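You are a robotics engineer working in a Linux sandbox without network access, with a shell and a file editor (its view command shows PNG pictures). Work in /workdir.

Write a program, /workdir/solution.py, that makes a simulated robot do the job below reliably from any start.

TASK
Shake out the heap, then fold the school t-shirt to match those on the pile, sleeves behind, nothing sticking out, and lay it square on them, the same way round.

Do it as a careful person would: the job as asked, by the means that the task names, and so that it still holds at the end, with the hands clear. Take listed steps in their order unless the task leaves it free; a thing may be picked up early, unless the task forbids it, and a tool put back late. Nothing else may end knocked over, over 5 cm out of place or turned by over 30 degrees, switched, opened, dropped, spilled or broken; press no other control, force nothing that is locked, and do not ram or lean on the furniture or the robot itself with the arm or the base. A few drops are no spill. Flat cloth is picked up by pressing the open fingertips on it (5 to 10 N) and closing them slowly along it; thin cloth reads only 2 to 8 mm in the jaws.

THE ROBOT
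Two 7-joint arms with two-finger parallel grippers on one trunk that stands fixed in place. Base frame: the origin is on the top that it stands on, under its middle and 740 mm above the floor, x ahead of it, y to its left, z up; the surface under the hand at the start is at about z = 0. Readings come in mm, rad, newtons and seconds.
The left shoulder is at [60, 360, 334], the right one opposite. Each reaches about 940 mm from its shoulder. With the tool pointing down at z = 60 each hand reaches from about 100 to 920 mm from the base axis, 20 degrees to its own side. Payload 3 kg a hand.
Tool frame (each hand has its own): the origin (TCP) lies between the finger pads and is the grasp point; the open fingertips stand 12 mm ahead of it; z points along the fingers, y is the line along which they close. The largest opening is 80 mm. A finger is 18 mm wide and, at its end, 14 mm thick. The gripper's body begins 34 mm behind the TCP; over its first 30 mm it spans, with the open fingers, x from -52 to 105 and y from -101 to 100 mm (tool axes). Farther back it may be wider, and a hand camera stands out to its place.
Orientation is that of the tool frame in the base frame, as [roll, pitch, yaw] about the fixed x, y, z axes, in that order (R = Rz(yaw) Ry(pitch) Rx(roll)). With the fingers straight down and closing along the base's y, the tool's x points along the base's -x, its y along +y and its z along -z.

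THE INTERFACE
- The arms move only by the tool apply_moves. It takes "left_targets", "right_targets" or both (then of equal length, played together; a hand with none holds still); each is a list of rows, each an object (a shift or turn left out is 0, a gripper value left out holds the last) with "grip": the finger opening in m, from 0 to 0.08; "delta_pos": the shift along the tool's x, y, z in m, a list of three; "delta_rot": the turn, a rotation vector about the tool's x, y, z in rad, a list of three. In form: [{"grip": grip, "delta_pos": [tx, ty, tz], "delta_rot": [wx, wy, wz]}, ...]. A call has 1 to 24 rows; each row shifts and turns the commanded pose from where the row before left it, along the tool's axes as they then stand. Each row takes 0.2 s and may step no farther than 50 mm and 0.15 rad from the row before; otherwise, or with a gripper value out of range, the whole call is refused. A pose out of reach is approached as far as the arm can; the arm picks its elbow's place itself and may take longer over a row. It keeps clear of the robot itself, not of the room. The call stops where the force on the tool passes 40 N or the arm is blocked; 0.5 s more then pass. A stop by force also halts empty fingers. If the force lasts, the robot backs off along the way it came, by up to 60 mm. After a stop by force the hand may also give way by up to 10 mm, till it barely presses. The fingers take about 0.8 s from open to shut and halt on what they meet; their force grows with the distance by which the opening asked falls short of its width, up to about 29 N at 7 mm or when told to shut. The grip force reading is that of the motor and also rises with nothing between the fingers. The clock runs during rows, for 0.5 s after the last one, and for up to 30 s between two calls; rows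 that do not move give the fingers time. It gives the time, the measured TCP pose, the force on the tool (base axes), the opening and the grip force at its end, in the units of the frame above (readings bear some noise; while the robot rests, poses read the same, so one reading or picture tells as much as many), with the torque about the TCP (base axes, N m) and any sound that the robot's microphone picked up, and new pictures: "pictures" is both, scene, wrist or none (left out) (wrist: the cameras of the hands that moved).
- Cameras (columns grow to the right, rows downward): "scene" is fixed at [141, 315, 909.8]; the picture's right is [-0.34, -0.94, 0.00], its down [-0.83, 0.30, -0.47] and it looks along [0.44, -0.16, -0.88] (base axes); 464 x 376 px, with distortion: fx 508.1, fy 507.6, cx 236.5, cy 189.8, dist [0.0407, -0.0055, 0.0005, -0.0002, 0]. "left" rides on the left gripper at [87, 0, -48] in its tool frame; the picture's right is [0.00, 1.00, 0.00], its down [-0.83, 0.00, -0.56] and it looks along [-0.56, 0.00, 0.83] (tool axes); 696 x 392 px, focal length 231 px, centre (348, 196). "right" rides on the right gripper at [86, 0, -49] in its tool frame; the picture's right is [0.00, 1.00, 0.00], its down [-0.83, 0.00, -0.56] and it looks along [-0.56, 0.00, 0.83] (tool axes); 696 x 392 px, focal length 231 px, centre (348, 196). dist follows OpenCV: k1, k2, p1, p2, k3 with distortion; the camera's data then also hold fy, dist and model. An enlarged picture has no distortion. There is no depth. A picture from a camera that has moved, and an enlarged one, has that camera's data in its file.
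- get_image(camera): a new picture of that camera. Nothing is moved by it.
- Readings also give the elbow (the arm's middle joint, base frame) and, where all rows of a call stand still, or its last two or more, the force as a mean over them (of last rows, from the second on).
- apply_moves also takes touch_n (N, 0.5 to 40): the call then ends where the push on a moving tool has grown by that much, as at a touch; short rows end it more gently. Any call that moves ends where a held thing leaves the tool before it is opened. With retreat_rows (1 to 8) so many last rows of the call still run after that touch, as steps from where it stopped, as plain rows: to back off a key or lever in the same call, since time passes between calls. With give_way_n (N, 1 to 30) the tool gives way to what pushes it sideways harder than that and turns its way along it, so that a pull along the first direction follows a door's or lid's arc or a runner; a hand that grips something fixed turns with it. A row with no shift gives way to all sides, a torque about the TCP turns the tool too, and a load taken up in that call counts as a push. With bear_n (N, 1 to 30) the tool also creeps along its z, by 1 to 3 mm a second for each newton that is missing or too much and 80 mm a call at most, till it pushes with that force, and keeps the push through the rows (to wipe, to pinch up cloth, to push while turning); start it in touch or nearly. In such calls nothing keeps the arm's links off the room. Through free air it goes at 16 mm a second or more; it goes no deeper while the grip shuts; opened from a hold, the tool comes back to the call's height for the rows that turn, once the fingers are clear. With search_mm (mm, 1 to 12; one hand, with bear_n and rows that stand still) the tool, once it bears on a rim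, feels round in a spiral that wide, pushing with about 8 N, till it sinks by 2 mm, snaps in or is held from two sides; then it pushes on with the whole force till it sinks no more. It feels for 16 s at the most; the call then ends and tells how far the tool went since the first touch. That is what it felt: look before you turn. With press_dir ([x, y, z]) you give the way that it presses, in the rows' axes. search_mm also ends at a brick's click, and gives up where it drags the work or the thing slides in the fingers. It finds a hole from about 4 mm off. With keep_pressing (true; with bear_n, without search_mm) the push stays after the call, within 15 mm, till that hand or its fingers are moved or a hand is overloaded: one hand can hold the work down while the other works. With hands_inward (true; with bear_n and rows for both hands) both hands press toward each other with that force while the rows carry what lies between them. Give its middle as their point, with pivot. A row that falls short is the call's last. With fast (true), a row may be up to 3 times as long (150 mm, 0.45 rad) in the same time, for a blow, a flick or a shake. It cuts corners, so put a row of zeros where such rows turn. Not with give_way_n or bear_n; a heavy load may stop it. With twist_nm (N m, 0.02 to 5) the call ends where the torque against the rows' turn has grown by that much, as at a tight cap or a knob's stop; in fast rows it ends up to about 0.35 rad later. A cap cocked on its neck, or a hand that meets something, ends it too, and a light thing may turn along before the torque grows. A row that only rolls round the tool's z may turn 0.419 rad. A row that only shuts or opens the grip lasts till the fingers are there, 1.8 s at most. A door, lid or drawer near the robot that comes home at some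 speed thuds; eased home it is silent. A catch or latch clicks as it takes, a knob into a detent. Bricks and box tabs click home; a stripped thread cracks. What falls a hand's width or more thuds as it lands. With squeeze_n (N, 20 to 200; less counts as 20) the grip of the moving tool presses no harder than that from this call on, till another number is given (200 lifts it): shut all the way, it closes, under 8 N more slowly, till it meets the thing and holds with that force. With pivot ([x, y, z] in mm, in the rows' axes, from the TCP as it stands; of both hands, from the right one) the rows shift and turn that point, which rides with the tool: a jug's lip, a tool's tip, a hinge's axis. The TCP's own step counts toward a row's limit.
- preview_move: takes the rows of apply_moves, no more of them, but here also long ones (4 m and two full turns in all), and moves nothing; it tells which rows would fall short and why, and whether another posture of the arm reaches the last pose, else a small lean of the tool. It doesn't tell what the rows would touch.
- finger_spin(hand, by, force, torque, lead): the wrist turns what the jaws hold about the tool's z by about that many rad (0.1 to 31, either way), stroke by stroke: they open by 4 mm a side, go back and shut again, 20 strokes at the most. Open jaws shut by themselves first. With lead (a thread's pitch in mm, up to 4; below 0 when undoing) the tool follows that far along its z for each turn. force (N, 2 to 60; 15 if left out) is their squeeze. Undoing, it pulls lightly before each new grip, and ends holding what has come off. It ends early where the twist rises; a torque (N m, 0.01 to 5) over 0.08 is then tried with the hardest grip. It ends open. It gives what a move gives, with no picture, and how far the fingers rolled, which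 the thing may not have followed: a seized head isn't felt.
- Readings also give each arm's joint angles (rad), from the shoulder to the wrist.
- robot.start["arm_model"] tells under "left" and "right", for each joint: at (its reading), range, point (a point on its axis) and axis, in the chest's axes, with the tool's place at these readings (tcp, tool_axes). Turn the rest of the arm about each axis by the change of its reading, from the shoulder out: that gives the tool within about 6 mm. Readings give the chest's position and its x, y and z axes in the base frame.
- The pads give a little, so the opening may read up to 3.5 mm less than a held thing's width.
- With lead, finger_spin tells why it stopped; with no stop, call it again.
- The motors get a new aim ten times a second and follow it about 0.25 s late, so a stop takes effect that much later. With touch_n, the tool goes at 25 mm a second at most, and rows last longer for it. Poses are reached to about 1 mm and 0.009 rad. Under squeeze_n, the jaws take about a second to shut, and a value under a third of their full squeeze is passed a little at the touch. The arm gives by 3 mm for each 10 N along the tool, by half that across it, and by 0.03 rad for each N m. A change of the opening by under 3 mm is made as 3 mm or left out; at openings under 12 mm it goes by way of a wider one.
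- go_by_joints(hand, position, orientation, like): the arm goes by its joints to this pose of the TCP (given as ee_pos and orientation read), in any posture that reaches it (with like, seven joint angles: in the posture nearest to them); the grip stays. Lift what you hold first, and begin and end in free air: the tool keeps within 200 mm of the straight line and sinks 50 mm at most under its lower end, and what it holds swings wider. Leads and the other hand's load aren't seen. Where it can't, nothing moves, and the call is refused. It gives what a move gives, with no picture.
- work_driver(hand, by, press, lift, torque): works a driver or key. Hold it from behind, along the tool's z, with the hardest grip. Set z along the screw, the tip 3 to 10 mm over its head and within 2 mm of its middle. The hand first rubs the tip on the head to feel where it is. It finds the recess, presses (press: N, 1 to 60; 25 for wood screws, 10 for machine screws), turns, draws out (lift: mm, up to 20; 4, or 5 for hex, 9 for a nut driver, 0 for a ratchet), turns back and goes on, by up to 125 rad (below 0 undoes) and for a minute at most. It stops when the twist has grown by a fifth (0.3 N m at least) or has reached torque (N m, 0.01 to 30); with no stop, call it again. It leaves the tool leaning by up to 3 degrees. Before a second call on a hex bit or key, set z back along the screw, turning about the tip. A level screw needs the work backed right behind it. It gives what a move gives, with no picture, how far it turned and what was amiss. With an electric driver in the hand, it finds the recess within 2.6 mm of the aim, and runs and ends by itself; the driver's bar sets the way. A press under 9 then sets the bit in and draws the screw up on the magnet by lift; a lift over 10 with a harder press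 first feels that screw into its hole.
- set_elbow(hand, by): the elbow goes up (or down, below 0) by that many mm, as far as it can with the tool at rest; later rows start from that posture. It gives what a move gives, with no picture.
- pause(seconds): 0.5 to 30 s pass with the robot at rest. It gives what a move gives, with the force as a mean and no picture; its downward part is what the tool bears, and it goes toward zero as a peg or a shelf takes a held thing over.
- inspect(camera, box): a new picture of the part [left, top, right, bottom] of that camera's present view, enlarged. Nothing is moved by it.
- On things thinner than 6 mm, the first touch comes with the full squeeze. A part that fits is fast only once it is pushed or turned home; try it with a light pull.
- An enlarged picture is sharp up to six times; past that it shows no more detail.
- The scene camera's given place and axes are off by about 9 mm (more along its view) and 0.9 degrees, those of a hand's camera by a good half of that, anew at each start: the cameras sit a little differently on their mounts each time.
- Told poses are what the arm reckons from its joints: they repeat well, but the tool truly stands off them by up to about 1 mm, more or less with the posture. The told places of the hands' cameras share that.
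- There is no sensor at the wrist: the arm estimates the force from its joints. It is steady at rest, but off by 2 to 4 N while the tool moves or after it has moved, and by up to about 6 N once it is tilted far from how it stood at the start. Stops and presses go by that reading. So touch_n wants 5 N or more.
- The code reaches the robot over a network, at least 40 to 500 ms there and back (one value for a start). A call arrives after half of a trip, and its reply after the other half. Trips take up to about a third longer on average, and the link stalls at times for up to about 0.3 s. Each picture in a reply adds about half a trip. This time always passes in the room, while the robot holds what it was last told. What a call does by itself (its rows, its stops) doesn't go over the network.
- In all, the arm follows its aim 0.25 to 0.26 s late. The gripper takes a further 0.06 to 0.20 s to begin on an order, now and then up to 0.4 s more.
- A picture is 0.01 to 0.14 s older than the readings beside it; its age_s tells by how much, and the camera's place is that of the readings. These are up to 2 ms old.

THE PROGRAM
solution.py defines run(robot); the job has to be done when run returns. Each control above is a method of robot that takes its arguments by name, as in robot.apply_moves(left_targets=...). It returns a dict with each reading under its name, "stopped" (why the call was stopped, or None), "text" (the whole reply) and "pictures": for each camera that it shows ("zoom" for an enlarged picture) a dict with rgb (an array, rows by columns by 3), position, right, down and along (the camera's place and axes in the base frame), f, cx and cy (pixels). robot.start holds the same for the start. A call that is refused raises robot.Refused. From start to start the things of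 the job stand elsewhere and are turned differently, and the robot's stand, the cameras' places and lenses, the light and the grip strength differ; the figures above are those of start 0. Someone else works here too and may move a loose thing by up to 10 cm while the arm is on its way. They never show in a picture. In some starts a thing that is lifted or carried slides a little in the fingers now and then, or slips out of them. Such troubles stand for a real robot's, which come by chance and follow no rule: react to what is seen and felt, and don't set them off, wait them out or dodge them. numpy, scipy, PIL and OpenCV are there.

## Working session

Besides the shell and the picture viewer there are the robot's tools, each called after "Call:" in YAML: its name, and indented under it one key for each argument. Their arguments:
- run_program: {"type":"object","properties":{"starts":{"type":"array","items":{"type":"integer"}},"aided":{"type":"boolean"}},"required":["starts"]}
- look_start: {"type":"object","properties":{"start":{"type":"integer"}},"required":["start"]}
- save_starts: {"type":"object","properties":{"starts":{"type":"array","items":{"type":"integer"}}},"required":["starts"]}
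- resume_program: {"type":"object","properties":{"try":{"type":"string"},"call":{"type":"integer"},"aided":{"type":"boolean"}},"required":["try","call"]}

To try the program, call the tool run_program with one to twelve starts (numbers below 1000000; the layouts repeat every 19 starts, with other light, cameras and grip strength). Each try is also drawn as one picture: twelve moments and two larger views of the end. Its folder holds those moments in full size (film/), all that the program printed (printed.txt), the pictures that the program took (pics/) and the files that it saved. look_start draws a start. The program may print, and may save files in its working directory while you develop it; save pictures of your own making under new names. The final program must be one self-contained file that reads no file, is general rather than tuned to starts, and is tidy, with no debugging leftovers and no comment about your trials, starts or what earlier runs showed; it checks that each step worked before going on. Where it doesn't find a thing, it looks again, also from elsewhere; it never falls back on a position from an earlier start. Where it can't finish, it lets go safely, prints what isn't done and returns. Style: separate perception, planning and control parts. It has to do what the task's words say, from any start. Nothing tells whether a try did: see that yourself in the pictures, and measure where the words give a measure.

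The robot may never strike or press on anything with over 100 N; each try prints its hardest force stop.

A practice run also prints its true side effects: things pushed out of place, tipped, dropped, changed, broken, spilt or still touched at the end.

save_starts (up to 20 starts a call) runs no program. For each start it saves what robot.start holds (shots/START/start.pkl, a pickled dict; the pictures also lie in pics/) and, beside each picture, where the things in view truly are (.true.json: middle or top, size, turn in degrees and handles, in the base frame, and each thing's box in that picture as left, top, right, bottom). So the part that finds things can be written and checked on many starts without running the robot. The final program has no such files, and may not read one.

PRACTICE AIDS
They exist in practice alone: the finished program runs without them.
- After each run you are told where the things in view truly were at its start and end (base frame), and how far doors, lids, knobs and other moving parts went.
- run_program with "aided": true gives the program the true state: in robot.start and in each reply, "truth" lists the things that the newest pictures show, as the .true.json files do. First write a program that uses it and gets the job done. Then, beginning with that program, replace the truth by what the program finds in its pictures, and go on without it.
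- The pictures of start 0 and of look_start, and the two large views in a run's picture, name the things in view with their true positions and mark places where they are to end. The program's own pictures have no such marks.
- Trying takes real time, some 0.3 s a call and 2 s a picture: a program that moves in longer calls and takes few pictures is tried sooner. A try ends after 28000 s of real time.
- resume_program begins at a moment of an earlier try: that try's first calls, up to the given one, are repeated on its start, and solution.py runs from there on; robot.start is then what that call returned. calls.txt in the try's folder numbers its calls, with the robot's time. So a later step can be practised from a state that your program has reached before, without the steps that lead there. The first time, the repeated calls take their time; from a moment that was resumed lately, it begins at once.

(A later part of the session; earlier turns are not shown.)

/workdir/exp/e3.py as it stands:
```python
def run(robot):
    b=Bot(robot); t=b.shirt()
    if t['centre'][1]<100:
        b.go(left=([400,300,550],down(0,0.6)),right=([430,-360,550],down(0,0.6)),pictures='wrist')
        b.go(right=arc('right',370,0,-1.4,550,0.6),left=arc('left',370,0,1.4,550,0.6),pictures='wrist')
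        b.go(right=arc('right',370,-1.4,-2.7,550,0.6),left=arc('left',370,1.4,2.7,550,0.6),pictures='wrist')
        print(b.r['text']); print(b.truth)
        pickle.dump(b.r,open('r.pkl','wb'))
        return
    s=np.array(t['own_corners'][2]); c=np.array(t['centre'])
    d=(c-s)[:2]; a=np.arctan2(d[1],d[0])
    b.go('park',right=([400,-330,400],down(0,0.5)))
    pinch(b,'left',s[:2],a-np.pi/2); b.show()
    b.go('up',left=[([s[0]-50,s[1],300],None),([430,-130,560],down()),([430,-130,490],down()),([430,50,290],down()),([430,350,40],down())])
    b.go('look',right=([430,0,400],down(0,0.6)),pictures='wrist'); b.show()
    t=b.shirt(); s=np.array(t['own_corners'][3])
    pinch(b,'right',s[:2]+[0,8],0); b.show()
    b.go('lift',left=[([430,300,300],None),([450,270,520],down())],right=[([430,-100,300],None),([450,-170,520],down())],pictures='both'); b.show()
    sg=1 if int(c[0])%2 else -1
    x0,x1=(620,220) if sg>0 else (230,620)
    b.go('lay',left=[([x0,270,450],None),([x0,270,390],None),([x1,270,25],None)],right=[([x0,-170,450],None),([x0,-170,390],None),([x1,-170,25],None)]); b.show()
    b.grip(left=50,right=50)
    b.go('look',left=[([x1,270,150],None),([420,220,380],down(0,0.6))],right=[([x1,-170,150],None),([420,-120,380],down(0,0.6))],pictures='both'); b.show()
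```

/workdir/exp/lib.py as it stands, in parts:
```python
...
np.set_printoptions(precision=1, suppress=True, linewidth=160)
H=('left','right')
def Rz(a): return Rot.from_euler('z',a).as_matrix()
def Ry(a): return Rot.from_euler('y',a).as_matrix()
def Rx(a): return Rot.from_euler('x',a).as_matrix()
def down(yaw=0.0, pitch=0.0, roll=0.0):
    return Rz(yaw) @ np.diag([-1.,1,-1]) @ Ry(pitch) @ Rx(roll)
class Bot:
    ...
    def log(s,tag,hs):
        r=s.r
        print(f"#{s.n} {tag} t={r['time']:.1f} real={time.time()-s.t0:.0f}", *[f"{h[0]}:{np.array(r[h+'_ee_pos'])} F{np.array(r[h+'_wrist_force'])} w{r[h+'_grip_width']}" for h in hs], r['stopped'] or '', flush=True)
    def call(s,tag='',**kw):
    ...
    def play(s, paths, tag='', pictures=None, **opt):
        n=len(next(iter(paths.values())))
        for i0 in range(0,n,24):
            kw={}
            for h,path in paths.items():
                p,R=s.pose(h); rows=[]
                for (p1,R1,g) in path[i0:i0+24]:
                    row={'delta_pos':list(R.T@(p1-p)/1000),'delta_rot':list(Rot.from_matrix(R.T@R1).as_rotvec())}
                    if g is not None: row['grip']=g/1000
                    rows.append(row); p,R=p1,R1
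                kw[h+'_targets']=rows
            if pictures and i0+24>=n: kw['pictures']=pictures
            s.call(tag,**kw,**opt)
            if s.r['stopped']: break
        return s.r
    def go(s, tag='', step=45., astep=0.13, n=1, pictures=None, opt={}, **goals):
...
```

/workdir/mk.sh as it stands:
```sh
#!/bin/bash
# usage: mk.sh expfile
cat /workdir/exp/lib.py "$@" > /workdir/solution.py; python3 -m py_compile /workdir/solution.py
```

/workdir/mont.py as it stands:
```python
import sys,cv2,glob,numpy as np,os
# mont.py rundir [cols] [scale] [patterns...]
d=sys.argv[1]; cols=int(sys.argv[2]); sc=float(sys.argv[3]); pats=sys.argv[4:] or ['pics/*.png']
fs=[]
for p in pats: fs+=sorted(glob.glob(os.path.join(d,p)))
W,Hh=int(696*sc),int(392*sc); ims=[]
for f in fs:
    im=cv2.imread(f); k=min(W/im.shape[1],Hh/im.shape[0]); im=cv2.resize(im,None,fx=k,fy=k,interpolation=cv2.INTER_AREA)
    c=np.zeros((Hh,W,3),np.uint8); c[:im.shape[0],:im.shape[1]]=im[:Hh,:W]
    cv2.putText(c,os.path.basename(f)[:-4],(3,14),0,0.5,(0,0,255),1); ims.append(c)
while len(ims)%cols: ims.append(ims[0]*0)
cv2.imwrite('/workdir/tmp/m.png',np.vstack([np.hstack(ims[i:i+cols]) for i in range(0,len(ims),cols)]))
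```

Call:
run_program:
  starts: [0,1,11,5,9,12,14,16]
  aided: true

```text
start 0: the program crashed; ended at 19 s after 5 calls; force stops 0; side effects: school tee is still touched; picture: runs/007_start0/film.png
truly, at the start (base frame, mm): blue school t-shirt middle [548.0, 330.0, 32.0], its own corners (two of the hem, then the upper outer ends) [[473.0, 358.0, 1.0], [543.0, 336.0, 1.0], [553.0, 220.0, 1.0], [528.0, 423.0, 1.0]], the middle of its top edge [615.0, 276.0, 5.0], 21% lying open; dial middle [800.0, -140.0, 208.0], turned to 0.0 degrees (shut 0.0, open 355.0); kitchen timer middle [800.0, -140.0, 177.0], turned 0.0 degrees; empty can middle [970.0, -100.0, 219.0], turned 0.0 degrees
truly, at the end (base frame, mm): blue school t-shirt middle [441.0, -90.0, 268.0], its own corners (two of the hem, then the upper outer ends) [[425.0, -28.0, 58.0], [397.0, -90.0, 209.0], [441.0, -106.0, 526.0], [455.0, -112.0, 69.0]], the middle of its top edge [387.0, -58.0, 297.0], 10% lying open; folded school t-shirt middle [316.0, -461.0, 39.0], turned -98.0 degrees; folded school t-shirt middle [315.0, -463.0, 18.0], turned -101.0 degrees; laundry board middle [314.0, -458.0, 4.0], turned -100.0 degrees
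truly, parts that move: dial turns from 0 (shut) to 355 (open) degrees: 0 at the start, 0 to 0 on the way, 0 at the end
#1 park t=2.5 real=2 r:[ 400.3 -329.8  399.5] F[ 0.2 -0.4 -0.6] w80.0 
#2 over t=5.8 real=9 l:[553.4 219.7  17.9] F[0.5 0.7 1.2] w40.0 
#3 close t=14.5 real=74 l:[553.6 220.4  15. ] F[0.5 1.4 7. ] w3.5 
   shirt [[473.0, 358.0, 1.0], [542.0, 332.0, 1.0], [562.0, 220.0, 1.0], [528.0, 423.0, 1.0]] neck [616.0, 274.0, 5.0] open 0.21 top 95.0 c [547.0, 327.0, 26.0]
#4 up t=18.8 real=100 l:[ 432.9 -105.8  540.1] F[ 0.  -0.5  0.2] w3.2 
Traceback (most recent call last):
  File "solution.py", line 88, in run
    b.go('up',left=[([s[0]-50,s[1],300],None),([430,-130,560],down()),([430,-130,490],down()),([430,50,290],down()),([430,350,40],down())])
    ~~~~^^^^^^^^^^^^^^^^^^^^^^^^^^^^^^^^^^^^^^^^^^^^^^^^^^^^^^^^^^^^^^^^^^^^^^^^^^^^^^^^^^^^^^^^^^^^^^^^^^^^^^^^^^^^^^^^^^^^^^^^^^^^^^^^^^^
  File "solution.py", line 56, in go
    return s.play(paths,tag,pictures,**opt)
           ~~~~~~^^^^^^^^^^^^^^^^^^^^^^^^^^
  File "solution.py", line 38, in play
    s.call(tag,**kw,**opt)
    ~~~~~~^^^^^^^^^^^^^^^^
  File "solution.py", line 22, in call
    s.r=s.robot.apply_moves(**kw); s.n+=1
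        ~~~~~~~~~~~~~~~~~~~^^^^^^
Refused: row 1 steps farther than a row can; nothing moved

start 1: the program ran to its end; ended at 10 s after 3 calls; force stops 0; side effects: none; picture: runs/007_start1/film.png
truly, at the start (base frame, mm): blue school t-shirt middle [237.0, -86.0, 32.0], its own corners (two of the hem, then the upper outer ends) [[205.0, -13.0, 1.0], [238.0, -78.0, 1.0], [163.0, -167.0, 1.0], [290.0, -7.0, 1.0]], the middle of its top edge [246.0, -172.0, 5.0], 21% lying open
truly, at the end (base frame, mm): blue school t-shirt middle [237.0, -86.0, 32.0], its own corners (two of the hem, then the upper outer ends) [[205.0, -13.0, 1.0], [238.0, -78.0, 1.0], [163.0, -167.0, 1.0], [290.0, -7.0, 1.0]], the middle of its top edge [246.0, -172.0, 5.0], 21% lying open
truly, parts that move: dial turns from 0 (shut) to 355 (open) degrees: 0 at the start, 0 to 0 on the way, 0 at the end; kitchen scale tare button slides from 0 (shut) to 2 (open) mm: -0 at the start, -0 to -0 on the way, -0 at the end
#1  t=2.2 real=6 l:[399.8 300.6 550.6] F[ 0.   1.7 -1.1] w79.9 r:[ 430.4 -359.8  550. ] F[-0.1  2.   0. ] w79.9 
#2  t=6.3 real=14 l:[122.1 723.8 552.8] F[ 2.4  0.5 -0.5] w79.9 r:[ 122.5 -725.3  549.7] F[0.1 1.1 0.1] w79.9 
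#3  t=10.1 real=21 l:[-273.6  518.   550.7] F[2.3 1.3 1.6] w79.9 r:[-274.5 -518.5  550.9] F[-0.2  2.4 -1.2] w79.9 
time: 10.1
left_ee_pos: [-273.6, 518.0, 550.7]
left_orientation: [-3.136, -0.591, -0.437]
left_wrist_force: [2.3, 1.3, 1.6]
left_wrist_torque: [-0.06, 0.24, -0.18]
left_grip_width: 79.9
left_gripper_force: 0.2
left_joint angles: [-1.178, -0.555, -1.115, 1.621, -0.218, 2.297, 0.51]
left_elbow: [-60.0, 263.0, 621.9]
right_ee_pos: [-274.5, -518.5, 550.9]
right_orientation: [-3.141, -0.597, 0.442]
right_wrist_force: [-0.2, 2.4, -1.2]
right_wrist_torque: [-0.11, -0.15, -0.14]
right_grip_width: 79.9
right_gripper_force: 0.0
right_joint angles: [-1.246, -0.471, -1.112, 1.62, -0.188, 2.288, 0.424]
right_elbow: [-45.1, -279.0, 632.0]
left joints allow a turn about the tool's z of: [6.109, -1.92]
right joints allow a turn about the tool's z of: [1.92, -6.109]
chest position: [-0.2, 0.1, 334.1]
chest axes: [[1.0, 0.0, 0.0], [0.0, 1.0, 0.0], [0.0, 0.0, 1.0]]
[{'name': 'blue school t-shirt', 'centre': [237.0, -86.0, 32.0], 'corners': [[145.0, -173.0, 8.0], [232.0, -194.0, 2.0], [305.0, 16.0, 3.0], [249.0, 27.0, 4.0]], 'top_z': 111.0, 'own_corners': [[205.0, -13.0, 1.0], [238.0, -78.0, 1.0], [163.0, -167.0, 1.0], [290.0, -7.0, 1.0]], 'lies_open': 0.21, 'neck': [246.0, -172.0, 5.0]}]

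start 11: the program ran to its end; ended at 10 s after 3 calls; force stops 0; side effects: none; picture: runs/007_start11/film.png
truly, at the start (base frame, mm): blue school t-shirt middle [510.0, 38.0, 32.0], its own corners (two of the hem, then the upper outer ends) [[446.0, 85.0, 1.0], [507.0, 45.0, 1.0], [486.0, -70.0, 1.0], [517.0, 132.0, 1.0]], the middle of its top edge [561.0, -33.0, 5.0], 21% lying open
truly, at the end (base frame, mm): blue school t-shirt middle [510.0, 38.0, 32.0], its own corners (two of the hem, then the upper outer ends) [[446.0, 85.0, 1.0], [507.0, 45.0, 1.0], [486.0, -70.0, 1.0], [517.0, 132.0, 1.0]], the middle of its top edge [561.0, -33.0, 5.0], 21% lying open
truly, parts that move: dial turns from 0 (shut) to 355 (open) degrees: 0 at the start, 0 to 0 on the way, 0 at the end; kitchen scale tare button slides from 0 (shut) to 2 (open) mm: -0 at the start, -0 to -0 on the way, -0 at the end
#1  t=2.2 real=4 l:[399.2 300.4 549.4] F[ 1.1  0.7 -1.1] w80.0 r:[ 429.4 -359.9  550.5] F[ 2.9  1.9 -0.2] w80.0 
#2  t=6.2 real=10 l:[122.9 724.1 554.3] F[ 3.1 -1.  -0.7] w80.0 r:[ 123.1 -724.6  551.7] F[1.4 0.2 0.8] w80.0 
#3  t=9.9 real=16 l:[-275.4  521.5  551.8] F[ 2.  -2.3 -1.1] w80.0 r:[-273.2 -517.5  551.9] F[0.2 2.7 2.3] w80.0 
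time: 9.9
left_ee_pos: [-275.4, 521.5, 551.8]
left_orientation: [-3.14, -0.597, -0.449]
left_wrist_force: [2.0, -2.3, -1.1]
left_wrist_torque: [0.13, 0.19, 0.26]
left_grip_width: 80.0
left_gripper_force: 0.1
left_joint angles: [-1.204, -0.485, -1.131, 1.606, -0.195, 2.295, 0.44]
left_elbow: [-51.1, 278.0, 629.9]
right_ee_pos: [-273.2, -517.5, 551.9]
right_orientation: [3.134, -0.597, 0.443]
right_wrist_force: [0.2, 2.7, 2.3]
right_wrist_torque: [-0.4, 0.14, -0.06]
right_grip_width: 80.0
right_gripper_force: 0.0
right_joint angles: [-1.157, -0.571, -1.121, 1.614, -0.223, 2.307, 0.522]
right_elbow: [-63.8, -260.9, 619.0]
left joints allow a turn about the tool's z of: [6.109, -1.92]
right joints allow a turn about the tool's z of: [1.92, -6.109]
chest position: [0.1, -0.2, 333.9]
chest axes: [[1.0, 0.0001, 0.0], [-0.0001, 1.0, 0.0], [0.0, 0.0, 1.0]]
[{'name': 'blue school t-shirt', 'centre': [510.0, 38.0, 32.0], 'corners': [[472.0, -84.0, 8.0], [559.0, -59.0, 2.0], [519.0, 160.0, 3.0], [465.0, 141.0, 4.0]], 'top_z': 111.0, 'own_corners': [[446.0, 85.0, 1.0], [507.0, 45.0, 1.0], [486.0, -70.0, 1.0], [517.0, 132.0, 1.0]], 'lies_open': 0.21, 'neck': [561.0, -33.0, 5.0]}]

start 5: the program crashed; ended at 15 s after 5 calls; force stops 0; side effects: school tee is still touched; picture: runs/007_start5/film.png
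truly, at the start (base frame, mm): blue school t-shirt middle [471.0, 402.0, 32.0], its own corners (two of the hem, then the upper outer ends) [[399.0, 368.0, 1.0], [463.0, 402.0, 1.0], [553.0, 328.0, 1.0], [391.0, 453.0, 1.0]], the middle of its top edge [557.0, 412.0, 5.0], 20% lying open; dial middle [800.0, -90.0, 208.0], turned to 0.0 degrees (shut 0.0, open 355.0); kitchen timer middle [800.0, -90.0, 177.0], turned 0.0 degrees; empty can middle [970.0, -50.0, 219.0], turned 0.0 degrees
truly, at the end (base frame, mm): blue school t-shirt middle [447.0, -79.0, 282.0], its own corners (two of the hem, then the upper outer ends) [[444.0, -34.0, 71.0], [466.0, -113.0, 218.0], [443.0, -106.0, 538.0], [463.0, -92.0, 79.0]], the middle of its top edge [367.0, -64.0, 311.0], 11% lying open; folded school t-shirt middle [342.0, -382.0, 39.0], turned -94.0 degrees; folded school t-shirt middle [340.0, -383.0, 18.0], turned -96.0 degrees; laundry board middle [340.0, -379.0, 4.0], turned -95.0 degrees
truly, parts that move: dial turns from 0 (shut) to 355 (open) degrees: 0 at the start, 0 to 0 on the way, 0 at the end
#1 park t=2.7 real=4 r:[ 398.8 -329.6  399.9] F[0.  1.1 0. ] w80.1 
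#2 over t=5.8 real=13 l:[552.3 327.8  16.9] F[-1.  -0.2  0.3] w40.0 
#3 close t=9.2 real=42 l:[552.9 328.8  14.6] F[-1.6  0.5  5.4] w3.7 
   shirt [[398.0, 368.0, 1.0], [466.0, 398.0, 1.0], [559.0, 335.0, 5.0], [391.0, 453.0, 1.0]] neck [559.0, 411.0, 5.0] open 0.21 top 95.0 c [472.0, 399.0, 26.0]
#4 up t=14.0 real=77 l:[ 435.3 -106.6  547.8] F[-0.3  0.6 -1.3] w3.5 
Traceback (most recent call last):
  File "solution.py", line 88, in run
    b.go('up',left=[([s[0]-50,s[1],300],None),([430,-130,560],down()),([430,-130,490],down()),([430,50,290],down()),([430,350,40],down())])
    ~~~~^^^^^^^^^^^^^^^^^^^^^^^^^^^^^^^^^^^^^^^^^^^^^^^^^^^^^^^^^^^^^^^^^^^^^^^^^^^^^^^^^^^^^^^^^^^^^^^^^^^^^^^^^^^^^^^^^^^^^^^^^^^^^^^^^^^
  File "solution.py", line 56, in go
    return s.play(paths,tag,pictures,**opt)
           ~~~~~~^^^^^^^^^^^^^^^^^^^^^^^^^^
  File "solution.py", line 38, in play
    s.call(tag,**kw,**opt)
    ~~~~~~^^^^^^^^^^^^^^^^
  File "solution.py", line 22, in call
    s.r=s.robot.apply_moves(**kw); s.n+=1
        ~~~~~~~~~~~~~~~~~~~^^^^^^
Refused: row 1 steps farther than a row can; nothing moved

start 9: the program crashed; ended at 15 s after 5 calls; force stops 0; side effects: school tee is still touched; picture: runs/007_start9/film.png
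truly, at the start (base frame, mm): blue school t-shirt middle [543.0, 378.0, 32.0], its own corners (two of the hem, then the upper outer ends) [[465.0, 365.0, 1.0], [536.0, 381.0, 1.0], [603.0, 286.0, 1.0], [480.0, 449.0, 1.0]], the middle of its top edge [629.0, 365.0, 5.0], 21% lying open; dial middle [800.0, -90.0, 208.0], turned to 0.0 degrees (shut 0.0, open 355.0); kitchen timer middle [800.0, -90.0, 177.0], turned 0.0 degrees; empty can middle [970.0, -50.0, 219.0], turned 0.0 degrees
truly, at the end (base frame, mm): blue school t-shirt middle [445.0, -98.0, 273.0], its own corners (two of the hem, then the upper outer ends) [[446.0, -49.0, 59.0], [410.0, -116.0, 211.0], [445.0, -106.0, 530.0], [457.0, -137.0, 75.0]], the middle of its top edge [393.0, -60.0, 301.0], 10% lying open; folded school t-shirt middle [337.0, -365.0, 39.0], turned -91.0 degrees; folded school t-shirt middle [335.0, -364.0, 18.0], turned -94.0 degrees; laundry board middle [334.0, -362.0, 4.0], turned -92.0 degrees
truly, parts that move: dial turns from 0 (shut) to 355 (open) degrees: 0 at the start, 0 to 0 on the way, 0 at the end
#1 park t=3.0 real=4 r:[ 400.2 -330.1  399.1] F[ 0.1  1.1 -1.1] w80.0 
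#2 over t=6.1 real=13 l:[603.  286.1  17.1] F[-2.4 -1.  -1.2] w40.0 
#3 close t=10.4 real=48 l:[603.7 287.1  15. ] F[-2.8  3.1  6.4] w4.2 
   shirt [[465.0, 365.0, 1.0], [537.0, 377.0, 1.0], [611.0, 291.0, 1.0], [480.0, 449.0, 1.0]] neck [631.0, 365.0, 5.0] open 0.21 top 95.0 c [544.0, 375.0, 26.0]
#4 up t=14.9 real=80 l:[ 436.5 -105.2  544.1] F[-1.3  0.4 -0.1] w4.0 
Traceback (most recent call last):
  File "solution.py", line 88, in run
    b.go('up',left=[([s[0]-50,s[1],300],None),([430,-130,560],down()),([430,-130,490],down()),([430,50,290],down()),([430,350,40],down())])
    ~~~~^^^^^^^^^^^^^^^^^^^^^^^^^^^^^^^^^^^^^^^^^^^^^^^^^^^^^^^^^^^^^^^^^^^^^^^^^^^^^^^^^^^^^^^^^^^^^^^^^^^^^^^^^^^^^^^^^^^^^^^^^^^^^^^^^^^
  File "solution.py", line 56, in go
    return s.play(paths,tag,pictures,**opt)
           ~~~~~~^^^^^^^^^^^^^^^^^^^^^^^^^^
  File "solution.py", line 38, in play
    s.call(tag,**kw,**opt)
    ~~~~~~^^^^^^^^^^^^^^^^
  File "solution.py", line 22, in call
    s.r=s.robot.apply_moves(**kw); s.n+=1
        ~~~~~~~~~~~~~~~~~~~^^^^^^
Refused: row 1 steps farther than a row can; nothing moved

start 12: the program crashed; ended at 17 s after 5 calls; force stops 0; side effects: school tee is still touched; picture: runs/007_start12/film.png
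truly, at the start (base frame, mm): blue school t-shirt middle [495.0, 309.0, 32.0], its own corners (two of the hem, then the upper outer ends) [[416.0, 304.0, 1.0], [488.0, 313.0, 1.0], [545.0, 211.0, 1.0], [439.0, 386.0, 1.0]], the middle of its top edge [579.0, 288.0, 5.0], 20% lying open; dial middle [750.0, -190.0, 208.0], turned to 0.0 degrees (shut 0.0, open 355.0)
truly, at the end (base frame, mm): blue school t-shirt middle [442.0, -124.0, 274.0], its own corners (two of the hem, then the upper outer ends) [[418.0, -124.0, 59.0], [457.0, -173.0, 220.0], [440.0, -107.0, 530.0], [459.0, -179.0, 80.0]], the middle of its top edge [381.0, -81.0, 296.0], 10% lying open; folded school t-shirt middle [302.0, -493.0, 39.0], turned -99.0 degrees; folded school t-shirt middle [301.0, -494.0, 18.0], turned -102.0 degrees; laundry board middle [300.0, -489.0, 4.0], turned -101.0 degrees
truly, parts that move: dial turns from 0 (shut) to 355 (open) degrees: 0 at the start, 0 to 0 on the way, 0 at the end
#1 park t=2.2 real=2 r:[ 399.6 -329.8  399.7] F[-0.7 -0.1 -0.3] w80.0 
#2 over t=5.3 real=11 l:[544.6 210.5  16.6] F[ 0.8 -0.4  0. ] w40.0 
#3 close t=13.1 real=72 l:[545.7 211.2  15. ] F[ 0.3 -0.3  6.4] w3.6 
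   shirt [[416.0, 304.0, 1.0], [489.0, 308.0, 1.0], [553.0, 215.0, 4.0], [439.0, 386.0, 1.0]] neck [581.0, 287.0, 5.0] open 0.21 top 96.0 c [495.0, 306.0, 26.0]
#4 up t=17.0 real=102 l:[ 431.3 -107.3  541.7] F[ 0.  -0.1 -2.4] w3.6 
Traceback (most recent call last):
  File "solution.py", line 88, in run
    b.go('up',left=[([s[0]-50,s[1],300],None),([430,-130,560],down()),([430,-130,490],down()),([430,50,290],down()),([430,350,40],down())])
    ~~~~^^^^^^^^^^^^^^^^^^^^^^^^^^^^^^^^^^^^^^^^^^^^^^^^^^^^^^^^^^^^^^^^^^^^^^^^^^^^^^^^^^^^^^^^^^^^^^^^^^^^^^^^^^^^^^^^^^^^^^^^^^^^^^^^^^^
  File "solution.py", line 56, in go
    return s.play(paths,tag,pictures,**opt)
           ~~~~~~^^^^^^^^^^^^^^^^^^^^^^^^^^
  File "solution.py", line 38, in play
    s.call(tag,**kw,**opt)
    ~~~~~~^^^^^^^^^^^^^^^^
  File "solution.py", line 22, in call
    s.r=s.robot.apply_moves(**kw); s.n+=1
        ~~~~~~~~~~~~~~~~~~~^^^^^^
Refused: row 1 steps farther than a row can; nothing moved

start 14: the program crashed; ended at 15 s after 5 calls; force stops 0; side effects: school tee is still touched; picture: runs/007_start14/film.png
truly, at the start (base frame, mm): blue school t-shirt middle [554.0, 362.0, 32.0], its own corners (two of the hem, then the upper outer ends) [[475.0, 361.0, 1.0], [548.0, 366.0, 1.0], [599.0, 261.0, 1.0], [503.0, 442.0, 1.0]], the middle of its top edge [637.0, 336.0, 5.0], 21% lying open; dial middle [800.0, -140.0, 208.0], turned to 0.0 degrees (shut 0.0, open 355.0); kitchen timer middle [800.0, -140.0, 177.0], turned 0.0 degrees
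truly, at the end (base frame, mm): blue school t-shirt middle [454.0, -90.0, 282.0], its own corners (two of the hem, then the upper outer ends) [[433.0, -67.0, 69.0], [468.0, -120.0, 219.0], [446.0, -109.0, 541.0], [495.0, -101.0, 82.0]], the middle of its top edge [376.0, -108.0, 305.0], 10% lying open; folded school t-shirt middle [318.0, -439.0, 39.0], turned -119.0 degrees; folded school t-shirt middle [316.0, -430.0, 18.0], turned -122.0 degrees; laundry board middle [317.0, -435.0, 4.0], turned -120.0 degrees
truly, parts that move: dial turns from 0 (shut) to 355 (open) degrees: 0 at the start, 0 to 0 on the way, 0 at the end
#1 park t=2.2 real=3 r:[ 399.5 -329.6  399.7] F[ 0.4  0.6 -0.5] w80.0 
#2 over t=5.5 real=12 l:[599.  261.1  16.6] F[-1.3 -0.7  2.5] w40.0 
#3 close t=10.2 real=51 l:[599.4 261.4  15.2] F[-2.   0.1  7.4] w3.8 
   shirt [[475.0, 361.0, 1.0], [549.0, 361.0, 1.0], [604.0, 263.0, 9.0], [503.0, 442.0, 1.0]] neck [640.0, 334.0, 5.0] open 0.21 top 95.0 c [555.0, 359.0, 26.0]
#4 up t=14.5 real=84 l:[ 440.2 -109.7  545.9] F[-0.2 -1.3  0.4] w3.6 
Traceback (most recent call last):
  File "solution.py", line 88, in run
    b.go('up',left=[([s[0]-50,s[1],300],None),([430,-130,560],down()),([430,-130,490],down()),([430,50,290],down()),([430,350,40],down())])
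    ~~~~^^^^^^^^^^^^^^^^^^^^^^^^^^^^^^^^^^^^^^^^^^^^^^^^^^^^^^^^^^^^^^^^^^^^^^^^^^^^^^^^^^^^^^^^^^^^^^^^^^^^^^^^^^^^^^^^^^^^^^^^^^^^^^^^^^^
  File "solution.py", line 56, in go
    return s.play(paths,tag,pictures,**opt)
           ~~~~~~^^^^^^^^^^^^^^^^^^^^^^^^^^
  File "solution.py", line 38, in play
    s.call(tag,**kw,**opt)
    ~~~~~~^^^^^^^^^^^^^^^^
  File "solution.py", line 22, in call
    s.r=s.robot.apply_moves(**kw); s.n+=1
        ~~~~~~~~~~~~~~~~~~~^^^^^^
Refused: row 1 steps farther than a row can; nothing moved

start 16: the program crashed; ended at 18 s after 5 calls; force stops 0; side effects: school tee is still touched; picture: runs/007_start16/film.png
truly, at the start (base frame, mm): blue school t-shirt middle [557.0, 304.0, 32.0], its own corners (two of the hem, then the upper outer ends) [[479.0, 316.0, 1.0], [551.0, 309.0, 1.0], [585.0, 198.0, 1.0], [519.0, 391.0, 1.0]], the middle of its top edge [634.0, 265.0, 5.0], 21% lying open; dial middle [800.0, -140.0, 208.0], turned to 0.0 degrees (shut 0.0, open 355.0); kitchen timer middle [800.0, -140.0, 177.0], turned 0.0 degrees
truly, at the end (base frame, mm): blue school t-shirt middle [451.0, -94.0, 256.0], its own corners (two of the hem, then the upper outer ends) [[439.0, -77.0, 41.0], [414.0, -120.0, 198.0], [453.0, -85.0, 511.0], [456.0, -144.0, 61.0]], the middle of its top edge [399.0, -51.0, 281.0], 10% lying open; folded school t-shirt middle [315.0, -460.0, 39.0], turned -97.0 degrees; folded school t-shirt middle [313.0, -463.0, 18.0], turned -100.0 degrees; laundry board middle [312.0, -457.0, 4.0], turned -99.0 degrees
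truly, parts that move: dial turns from 0 (shut) to 355 (open) degrees: 0 at the start, 0 to 0 on the way, 0 at the end
#1 park t=2.6 real=4 r:[ 400.4 -330.   400.4] F[ 0.4  1.7 -0.9] w80.0 
#2 over t=5.9 real=12 l:[585.4 198.4  16.9] F[-1.3  0.9 -0.2] w40.0 
#3 close t=14.0 real=73 l:[586.1 198.6  15.1] F[-1.1  1.9  7.5] w4.0 
   shirt [[478.0, 316.0, 1.0], [551.0, 304.0, 1.0], [595.0, 201.0, 2.0], [519.0, 391.0, 1.0]] neck [637.0, 263.0, 5.0] open 0.21 top 96.0 c [557.0, 301.0, 26.0]
#4 up t=17.9 real=102 l:[444.5 -84.2 525.3] F[-1.3  0.1 -2.4] w3.8 
Traceback (most recent call last):
  File "solution.py", line 88, in run
    b.go('up',left=[([s[0]-50,s[1],300],None),([430,-130,560],down()),([430,-130,490],down()),([430,50,290],down()),([430,350,40],down())])
    ~~~~^^^^^^^^^^^^^^^^^^^^^^^^^^^^^^^^^^^^^^^^^^^^^^^^^^^^^^^^^^^^^^^^^^^^^^^^^^^^^^^^^^^^^^^^^^^^^^^^^^^^^^^^^^^^^^^^^^^^^^^^^^^^^^^^^^^
  File "solution.py", line 56, in go
    return s.play(paths,tag,pictures,**opt)
           ~~~~~~^^^^^^^^^^^^^^^^^^^^^^^^^^
  File "solution.py", line 38, in play
    s.call(tag,**kw,**opt)
    ~~~~~~^^^^^^^^^^^^^^^^
  File "solution.py", line 22, in call
    s.r=s.robot.apply_moves(**kw); s.n+=1
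        ~~~~~~~~~~~~~~~~~~~^^^^^^
Refused: row 1 steps farther than a row can; nothing moved
```

```bash
cd /workdir; ls -ld --time-style=full-iso runs/007*/solution.py; python3 mont.py runs 4 0.66 '007_start1/pics/00[1-9]*.png' '007_start11/pics/00[1-9]*.png'; cp tmp/m.png tmp/m1.png; ls runs/007_start0/pics/*.png
```

```text
-rw-r--r-- 1 agent agent 5625 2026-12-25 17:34:11.727662904 +0000 runs/007_start0/solution.py
-rw-r--r-- 1 agent agent 5625 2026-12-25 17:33:34.070987940 +0000 runs/007_start1/solution.py
-rw-r--r-- 1 agent agent 5625 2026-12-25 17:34:11.882186675 +0000 runs/007_start11/solution.py
-rw-r--r-- 1 agent agent 5625 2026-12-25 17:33:25.982824045 +0000 runs/007_start12/solution.py
-rw-r--r-- 1 agent agent 5625 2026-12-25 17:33:28.604551710 +0000 runs/007_start14/solution.py
-rw-r--r-- 1 agent agent 5625 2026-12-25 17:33:26.694301134 +0000 runs/007_start16/solution.py
-rw-r--r-- 1 agent agent 5625 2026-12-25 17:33:26.789276172 +0000 runs/007_start5/solution.py
-rw-r--r-- 1 agent agent 5625 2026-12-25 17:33:27.263961371 +0000 runs/007_start9/solution.py
runs/007_start0/pics/000_left.png
runs/007_start0/pics/000_right.png
runs/007_start0/pics/000_scene.png
```

View /workdir/tmp/m1.png

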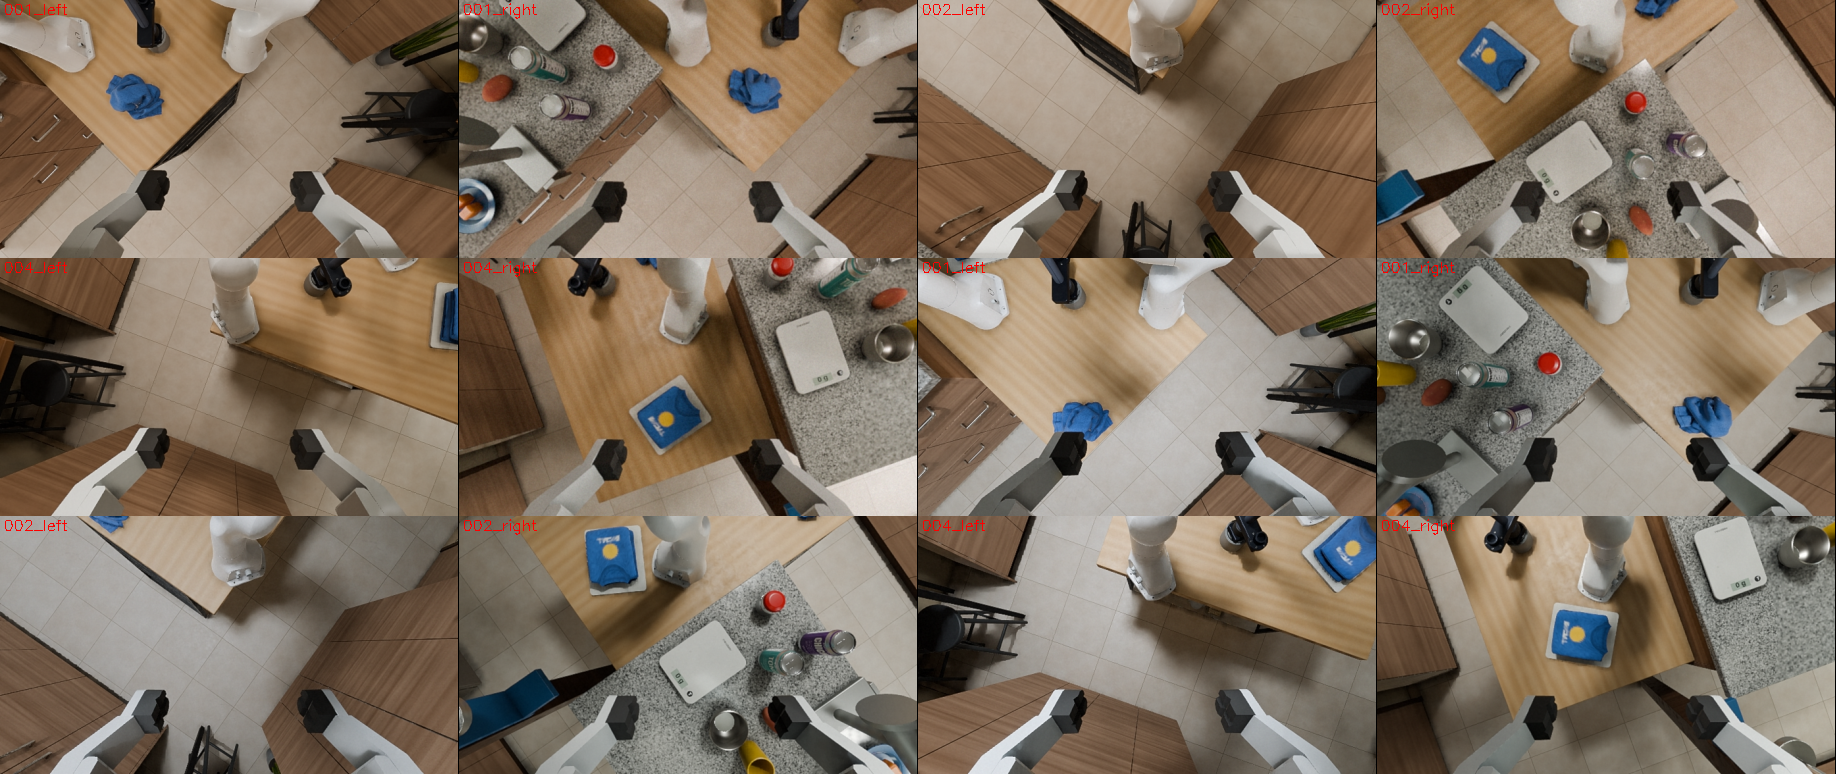

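```bash
cd /workdir; python3 - <<'EOF'
s=open('exp/lib.py').read()
s=s.replace("""r['stopped'] or '', flush=True)""","""r['stopped'] or '', flush=True)""")
s=s.replace("H=('left','right')","""H=('left','right')
import builtins, traceback
def print(*a,**k):
    with open('log.txt','a') as f: builtins.print(*a,file=f)""")
s=s.replace("""                for (p1,R1,g) in path[i0:i0+24]:
""","""                for (p1,R1,g) in path[i0:i0+24]:
                    lim=149 if opt.get('fast') else 49.5
                    if np.linalg.norm(p1-p)>lim: p1=p+(p1-p)*lim/np.linalg.norm(p1-p)
                    w=Rot.from_matrix(R.T@R1).as_rotvec(); lim*=0.003
                    if np.linalg.norm(w)>lim: R1=R@Rot.from_rotvec(w*lim/np.linalg.norm(w)).as_matrix()
""")
open('exp/lib.py','w').write(s)
s=open('exp/e3.py').read()
s=s.replace("b.go('park',right=([400,-330,400],down(0,0.5)))","b.go('park',right=([350,-560,400],down(0,0.5)))")
open('exp/e3.py','w').write(s)
EOF
./mk.sh exp/e3.py
```

```text
(no output)
```

Call:
run_program:
  starts: [0,5,9,14]
  aided: true

```text
start 0: the program ran to its end; ended at 57 s after 12 calls; force stops 0; side effects: none; picture: runs/008_start0/film.png
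truly, at the start (base frame, mm): blue school t-shirt middle [548.0, 330.0, 32.0], its own corners (two of the hem, then the upper outer ends) [[473.0, 358.0, 1.0], [543.0, 336.0, 1.0], [553.0, 220.0, 1.0], [528.0, 423.0, 1.0]], the middle of its top edge [615.0, 276.0, 5.0], 21% lying open; dial middle [800.0, -140.0, 208.0], turned to 0.0 degrees (shut 0.0, open 355.0); kitchen timer middle [800.0, -140.0, 177.0], turned 0.0 degrees; empty can middle [970.0, -100.0, 219.0], turned 0.0 degrees
truly, at the end (base frame, mm): blue school t-shirt middle [538.0, 56.0, 6.0], its own corners (two of the hem, then the upper outer ends) [[335.0, -96.0, 5.0], [345.0, 218.0, 2.0], [636.0, 258.0, 11.0], [633.0, -168.0, 1.0]], the middle of its top edge [535.0, 55.0, 6.0], 71% lying open; dial middle [800.0, -140.0, 208.0], turned to 0.0 degrees (shut 0.0, open 355.0)
truly, parts that move: dial turns from 0 (shut) to 355 (open) degrees: 0 at the start, 0 to 0 on the way, 0 at the end; gadget drawer slides from 0 (shut) to 390 (open) mm: 0 at the start, 0 to 0 on the way, 0 at the end; tub drawer slides from 0 (shut) to 390 (open) mm: 0 at the start, 0 to 0 on the way, 0 at the end

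start 5: the program ran to its end; ended at 48 s after 12 calls; force stops 0; side effects: none; picture: runs/008_start5/film.png
truly, at the start (base frame, mm): blue school t-shirt middle [471.0, 402.0, 32.0], its own corners (two of the hem, then the upper outer ends) [[399.0, 368.0, 1.0], [463.0, 402.0, 1.0], [553.0, 328.0, 1.0], [391.0, 453.0, 1.0]], the middle of its top edge [557.0, 412.0, 5.0], 20% lying open; dial middle [800.0, -90.0, 208.0], turned to 0.0 degrees (shut 0.0, open 355.0); kitchen timer middle [800.0, -90.0, 177.0], turned 0.0 degrees; empty can middle [970.0, -50.0, 219.0], turned 0.0 degrees
truly, at the end (base frame, mm): blue school t-shirt middle [370.0, 50.0, 8.0], its own corners (two of the hem, then the upper outer ends) [[577.0, -78.0, 2.0], [543.0, 212.0, 2.0], [336.0, 264.0, 6.0], [276.0, -196.0, 6.0]], the middle of its top edge [229.0, 42.0, 2.0], 77% lying open; folded school t-shirt middle [340.0, -383.0, 18.0], turned -96.0 degrees; folded school t-shirt middle [342.0, -382.0, 39.0], turned -94.0 degrees; laundry board middle [340.0, -379.0, 4.0], turned -95.0 degrees
truly, parts that move: dial turns from 0 (shut) to 355 (open) degrees: 0 at the start, 0 to 0 on the way, 0 at the end

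start 9: the program ran to its end; ended at 45 s after 12 calls; force stops 0; side effects: none; picture: runs/008_start9/film.png
truly, at the start (base frame, mm): blue school t-shirt middle [543.0, 378.0, 32.0], its own corners (two of the hem, then the upper outer ends) [[465.0, 365.0, 1.0], [536.0, 381.0, 1.0], [603.0, 286.0, 1.0], [480.0, 449.0, 1.0]], the middle of its top edge [629.0, 365.0, 5.0], 21% lying open; dial middle [800.0, -90.0, 208.0], turned to 0.0 degrees (shut 0.0, open 355.0); kitchen timer middle [800.0, -90.0, 177.0], turned 0.0 degrees; empty can middle [970.0, -50.0, 219.0], turned 0.0 degrees
truly, at the end (base frame, mm): blue school t-shirt middle [364.0, 63.0, 8.0], its own corners (two of the hem, then the upper outer ends) [[579.0, -89.0, 2.0], [564.0, 225.0, 8.0], [288.0, 285.0, 7.0], [272.0, -175.0, 5.0]], the middle of its top edge [274.0, 68.0, 2.0], 80% lying open; folded school t-shirt middle [337.0, -365.0, 39.0], turned -91.0 degrees; folded school t-shirt middle [335.0, -364.0, 18.0], turned -94.0 degrees; laundry board middle [334.0, -362.0, 4.0], turned -92.0 degrees
truly, parts that move: dial turns from 0 (shut) to 355 (open) degrees: 0 at the start, 0 to 0 on the way, 0 at the end

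start 14: the program ran to its end; ended at 53 s after 12 calls; force stops 0; side effects: none; picture: runs/008_start14/film.png
truly, at the start (base frame, mm): blue school t-shirt middle [554.0, 362.0, 32.0], its own corners (two of the hem, then the upper outer ends) [[475.0, 361.0, 1.0], [548.0, 366.0, 1.0], [599.0, 261.0, 1.0], [503.0, 442.0, 1.0]], the middle of its top edge [637.0, 336.0, 5.0], 21% lying open; dial middle [800.0, -140.0, 208.0], turned to 0.0 degrees (shut 0.0, open 355.0); kitchen timer middle [800.0, -140.0, 177.0], turned 0.0 degrees
truly, at the end (base frame, mm): blue school t-shirt middle [550.0, 42.0, 6.0], its own corners (two of the hem, then the upper outer ends) [[362.0, -111.0, 2.0], [365.0, 180.0, 5.0], [631.0, 258.0, 9.0], [627.0, -177.0, 4.0]], the middle of its top edge [530.0, 49.0, 6.0], 69% lying open
truly, parts that move: dial turns from 0 (shut) to 355 (open) degrees: 0 at the start, 0 to 0 on the way, 0 at the end
```

```bash
cd /workdir; cat runs/008_start0/log.txt | cut -c1-200; python3 mont.py runs 4 0.66 '008_*/pics/00[1-9]*right.png' '008_*/pics/0[1-9]*right.png' '008_*/pics/0[1-9][3-9]*left.png' 
```

```text
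#1 park t=3.7 real=3 r:[ 349.9 -560.1  400. ] F[-0.6  0.  -1.1] w80.0 
#2 over t=7.1 real=11 l:[552.6 220.3  17.6] F[ 0.8 -0.7 -0.8] w40.0 
#3 close t=20.4 real=94 l:[553.5 220.3  14.9] F[0.8 0.4 6.4] w4.2 
   shirt [[473.0, 358.0, 1.0], [542.0, 331.0, 1.0], [564.0, 220.0, 1.0], [528.0, 423.0, 1.0]] neck [617.0, 274.0, 5.0] open 0.21 top 95.0 c [547.0, 327.0, 26.0]
#4 up t=26.1 real=130 l:[430.4  21.4 322.5] F[ 1.1 -1.2 -1.7] w4.2 
#5 up t=29.0 real=149 l:[430.2 350.1  39.9] F[ 0.2 -0.1  0.2] w4.2 
#6 look t=33.4 real=174 r:[431.8  -0.8 401.5] F[-0.9 -0.3  1.9] w80.0 
   shirt [[441.0, -55.0, 2.0], [427.0, 54.0, 32.0], [441.0, 351.0, 26.0], [419.0, -87.0, 4.0]] neck [409.0, 143.0, 2.0] open 0.33 top 52.0 c [433.0, 114.0, 19.0]
#7 over t=36.4 real=192 r:[418.7 -78.3  19.4] F[-2.4 -1.9  4.3] w40.0 
#8 close t=41.7 real=226 r:[418.7 -78.   18.5] F[0.6 1.4 6.7] w3.2 
   shirt [[441.0, -66.0, 1.0], [428.0, 48.0, 29.0], [441.0, 350.0, 26.0], [420.0, -79.0, 1.0]] neck [403.0, 140.0, 1.0] open 0.33 top 47.0 c [434.0, 108.0, 17.0]
#9 lift t=45.2 real=251 l:[447.9 270.7 521.2] F[-0.4 -0.2 -0.6] w4.2 r:[ 452.6 -169.1  518.7] F[-0.1 -0.6 -0.3] w3.2 
   shirt [[472.0, -85.0, 196.0], [473.0, 210.0, 208.0], [459.0, 270.0, 506.0], [454.0, -170.0, 501.0]] neck [432.0, 52.0, 424.0] open 0.21 top 526.0 c [460.0, 54.0, 405.0]
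#10 lay t=50.7 real=293 l:[619.2 270.5  24.7] F[-0.2 -2.2  1.4] w4.2 r:[ 619.5 -169.7   25. ] F[ 0.  -1.3 -0.8] w3.2 
   shirt [[331.0, -97.0, 5.0], [345.0, 217.0, 2.0], [630.0, 270.0, 11.0], [622.0, -171.0, 8.0]] neck [536.0, 51.0, 6.0] open 0.71 top 30.0 c [536.0, 53.0, 6.0]
#11 grip t=53.2 real=308 l:[619.3 271.6  24.7] F[ 1.1 -0.5  0.3] w49.6 r:[ 620.5 -168.1   24.2] F[-1.3 -3.8  0.6] w49.9 
#12 look t=56.1 real=317 l:[420.9 218.  379.5] F[ 2.2  0.  -1. ] w49.6 r:[ 419.6 -121.7  380.7] F[ 0.5 -0.7  1.3] w49.9 
   shirt [[335.0, -96.0, 5.0], [345.0, 218.0, 2.0], [636.0, 258.0, 11.0], [633.0, -168.0, 1.0]] neck [535.0, 55.0, 6.0] open 0.71 top 28.0 c [538.0, 56.0, 6.0]
```

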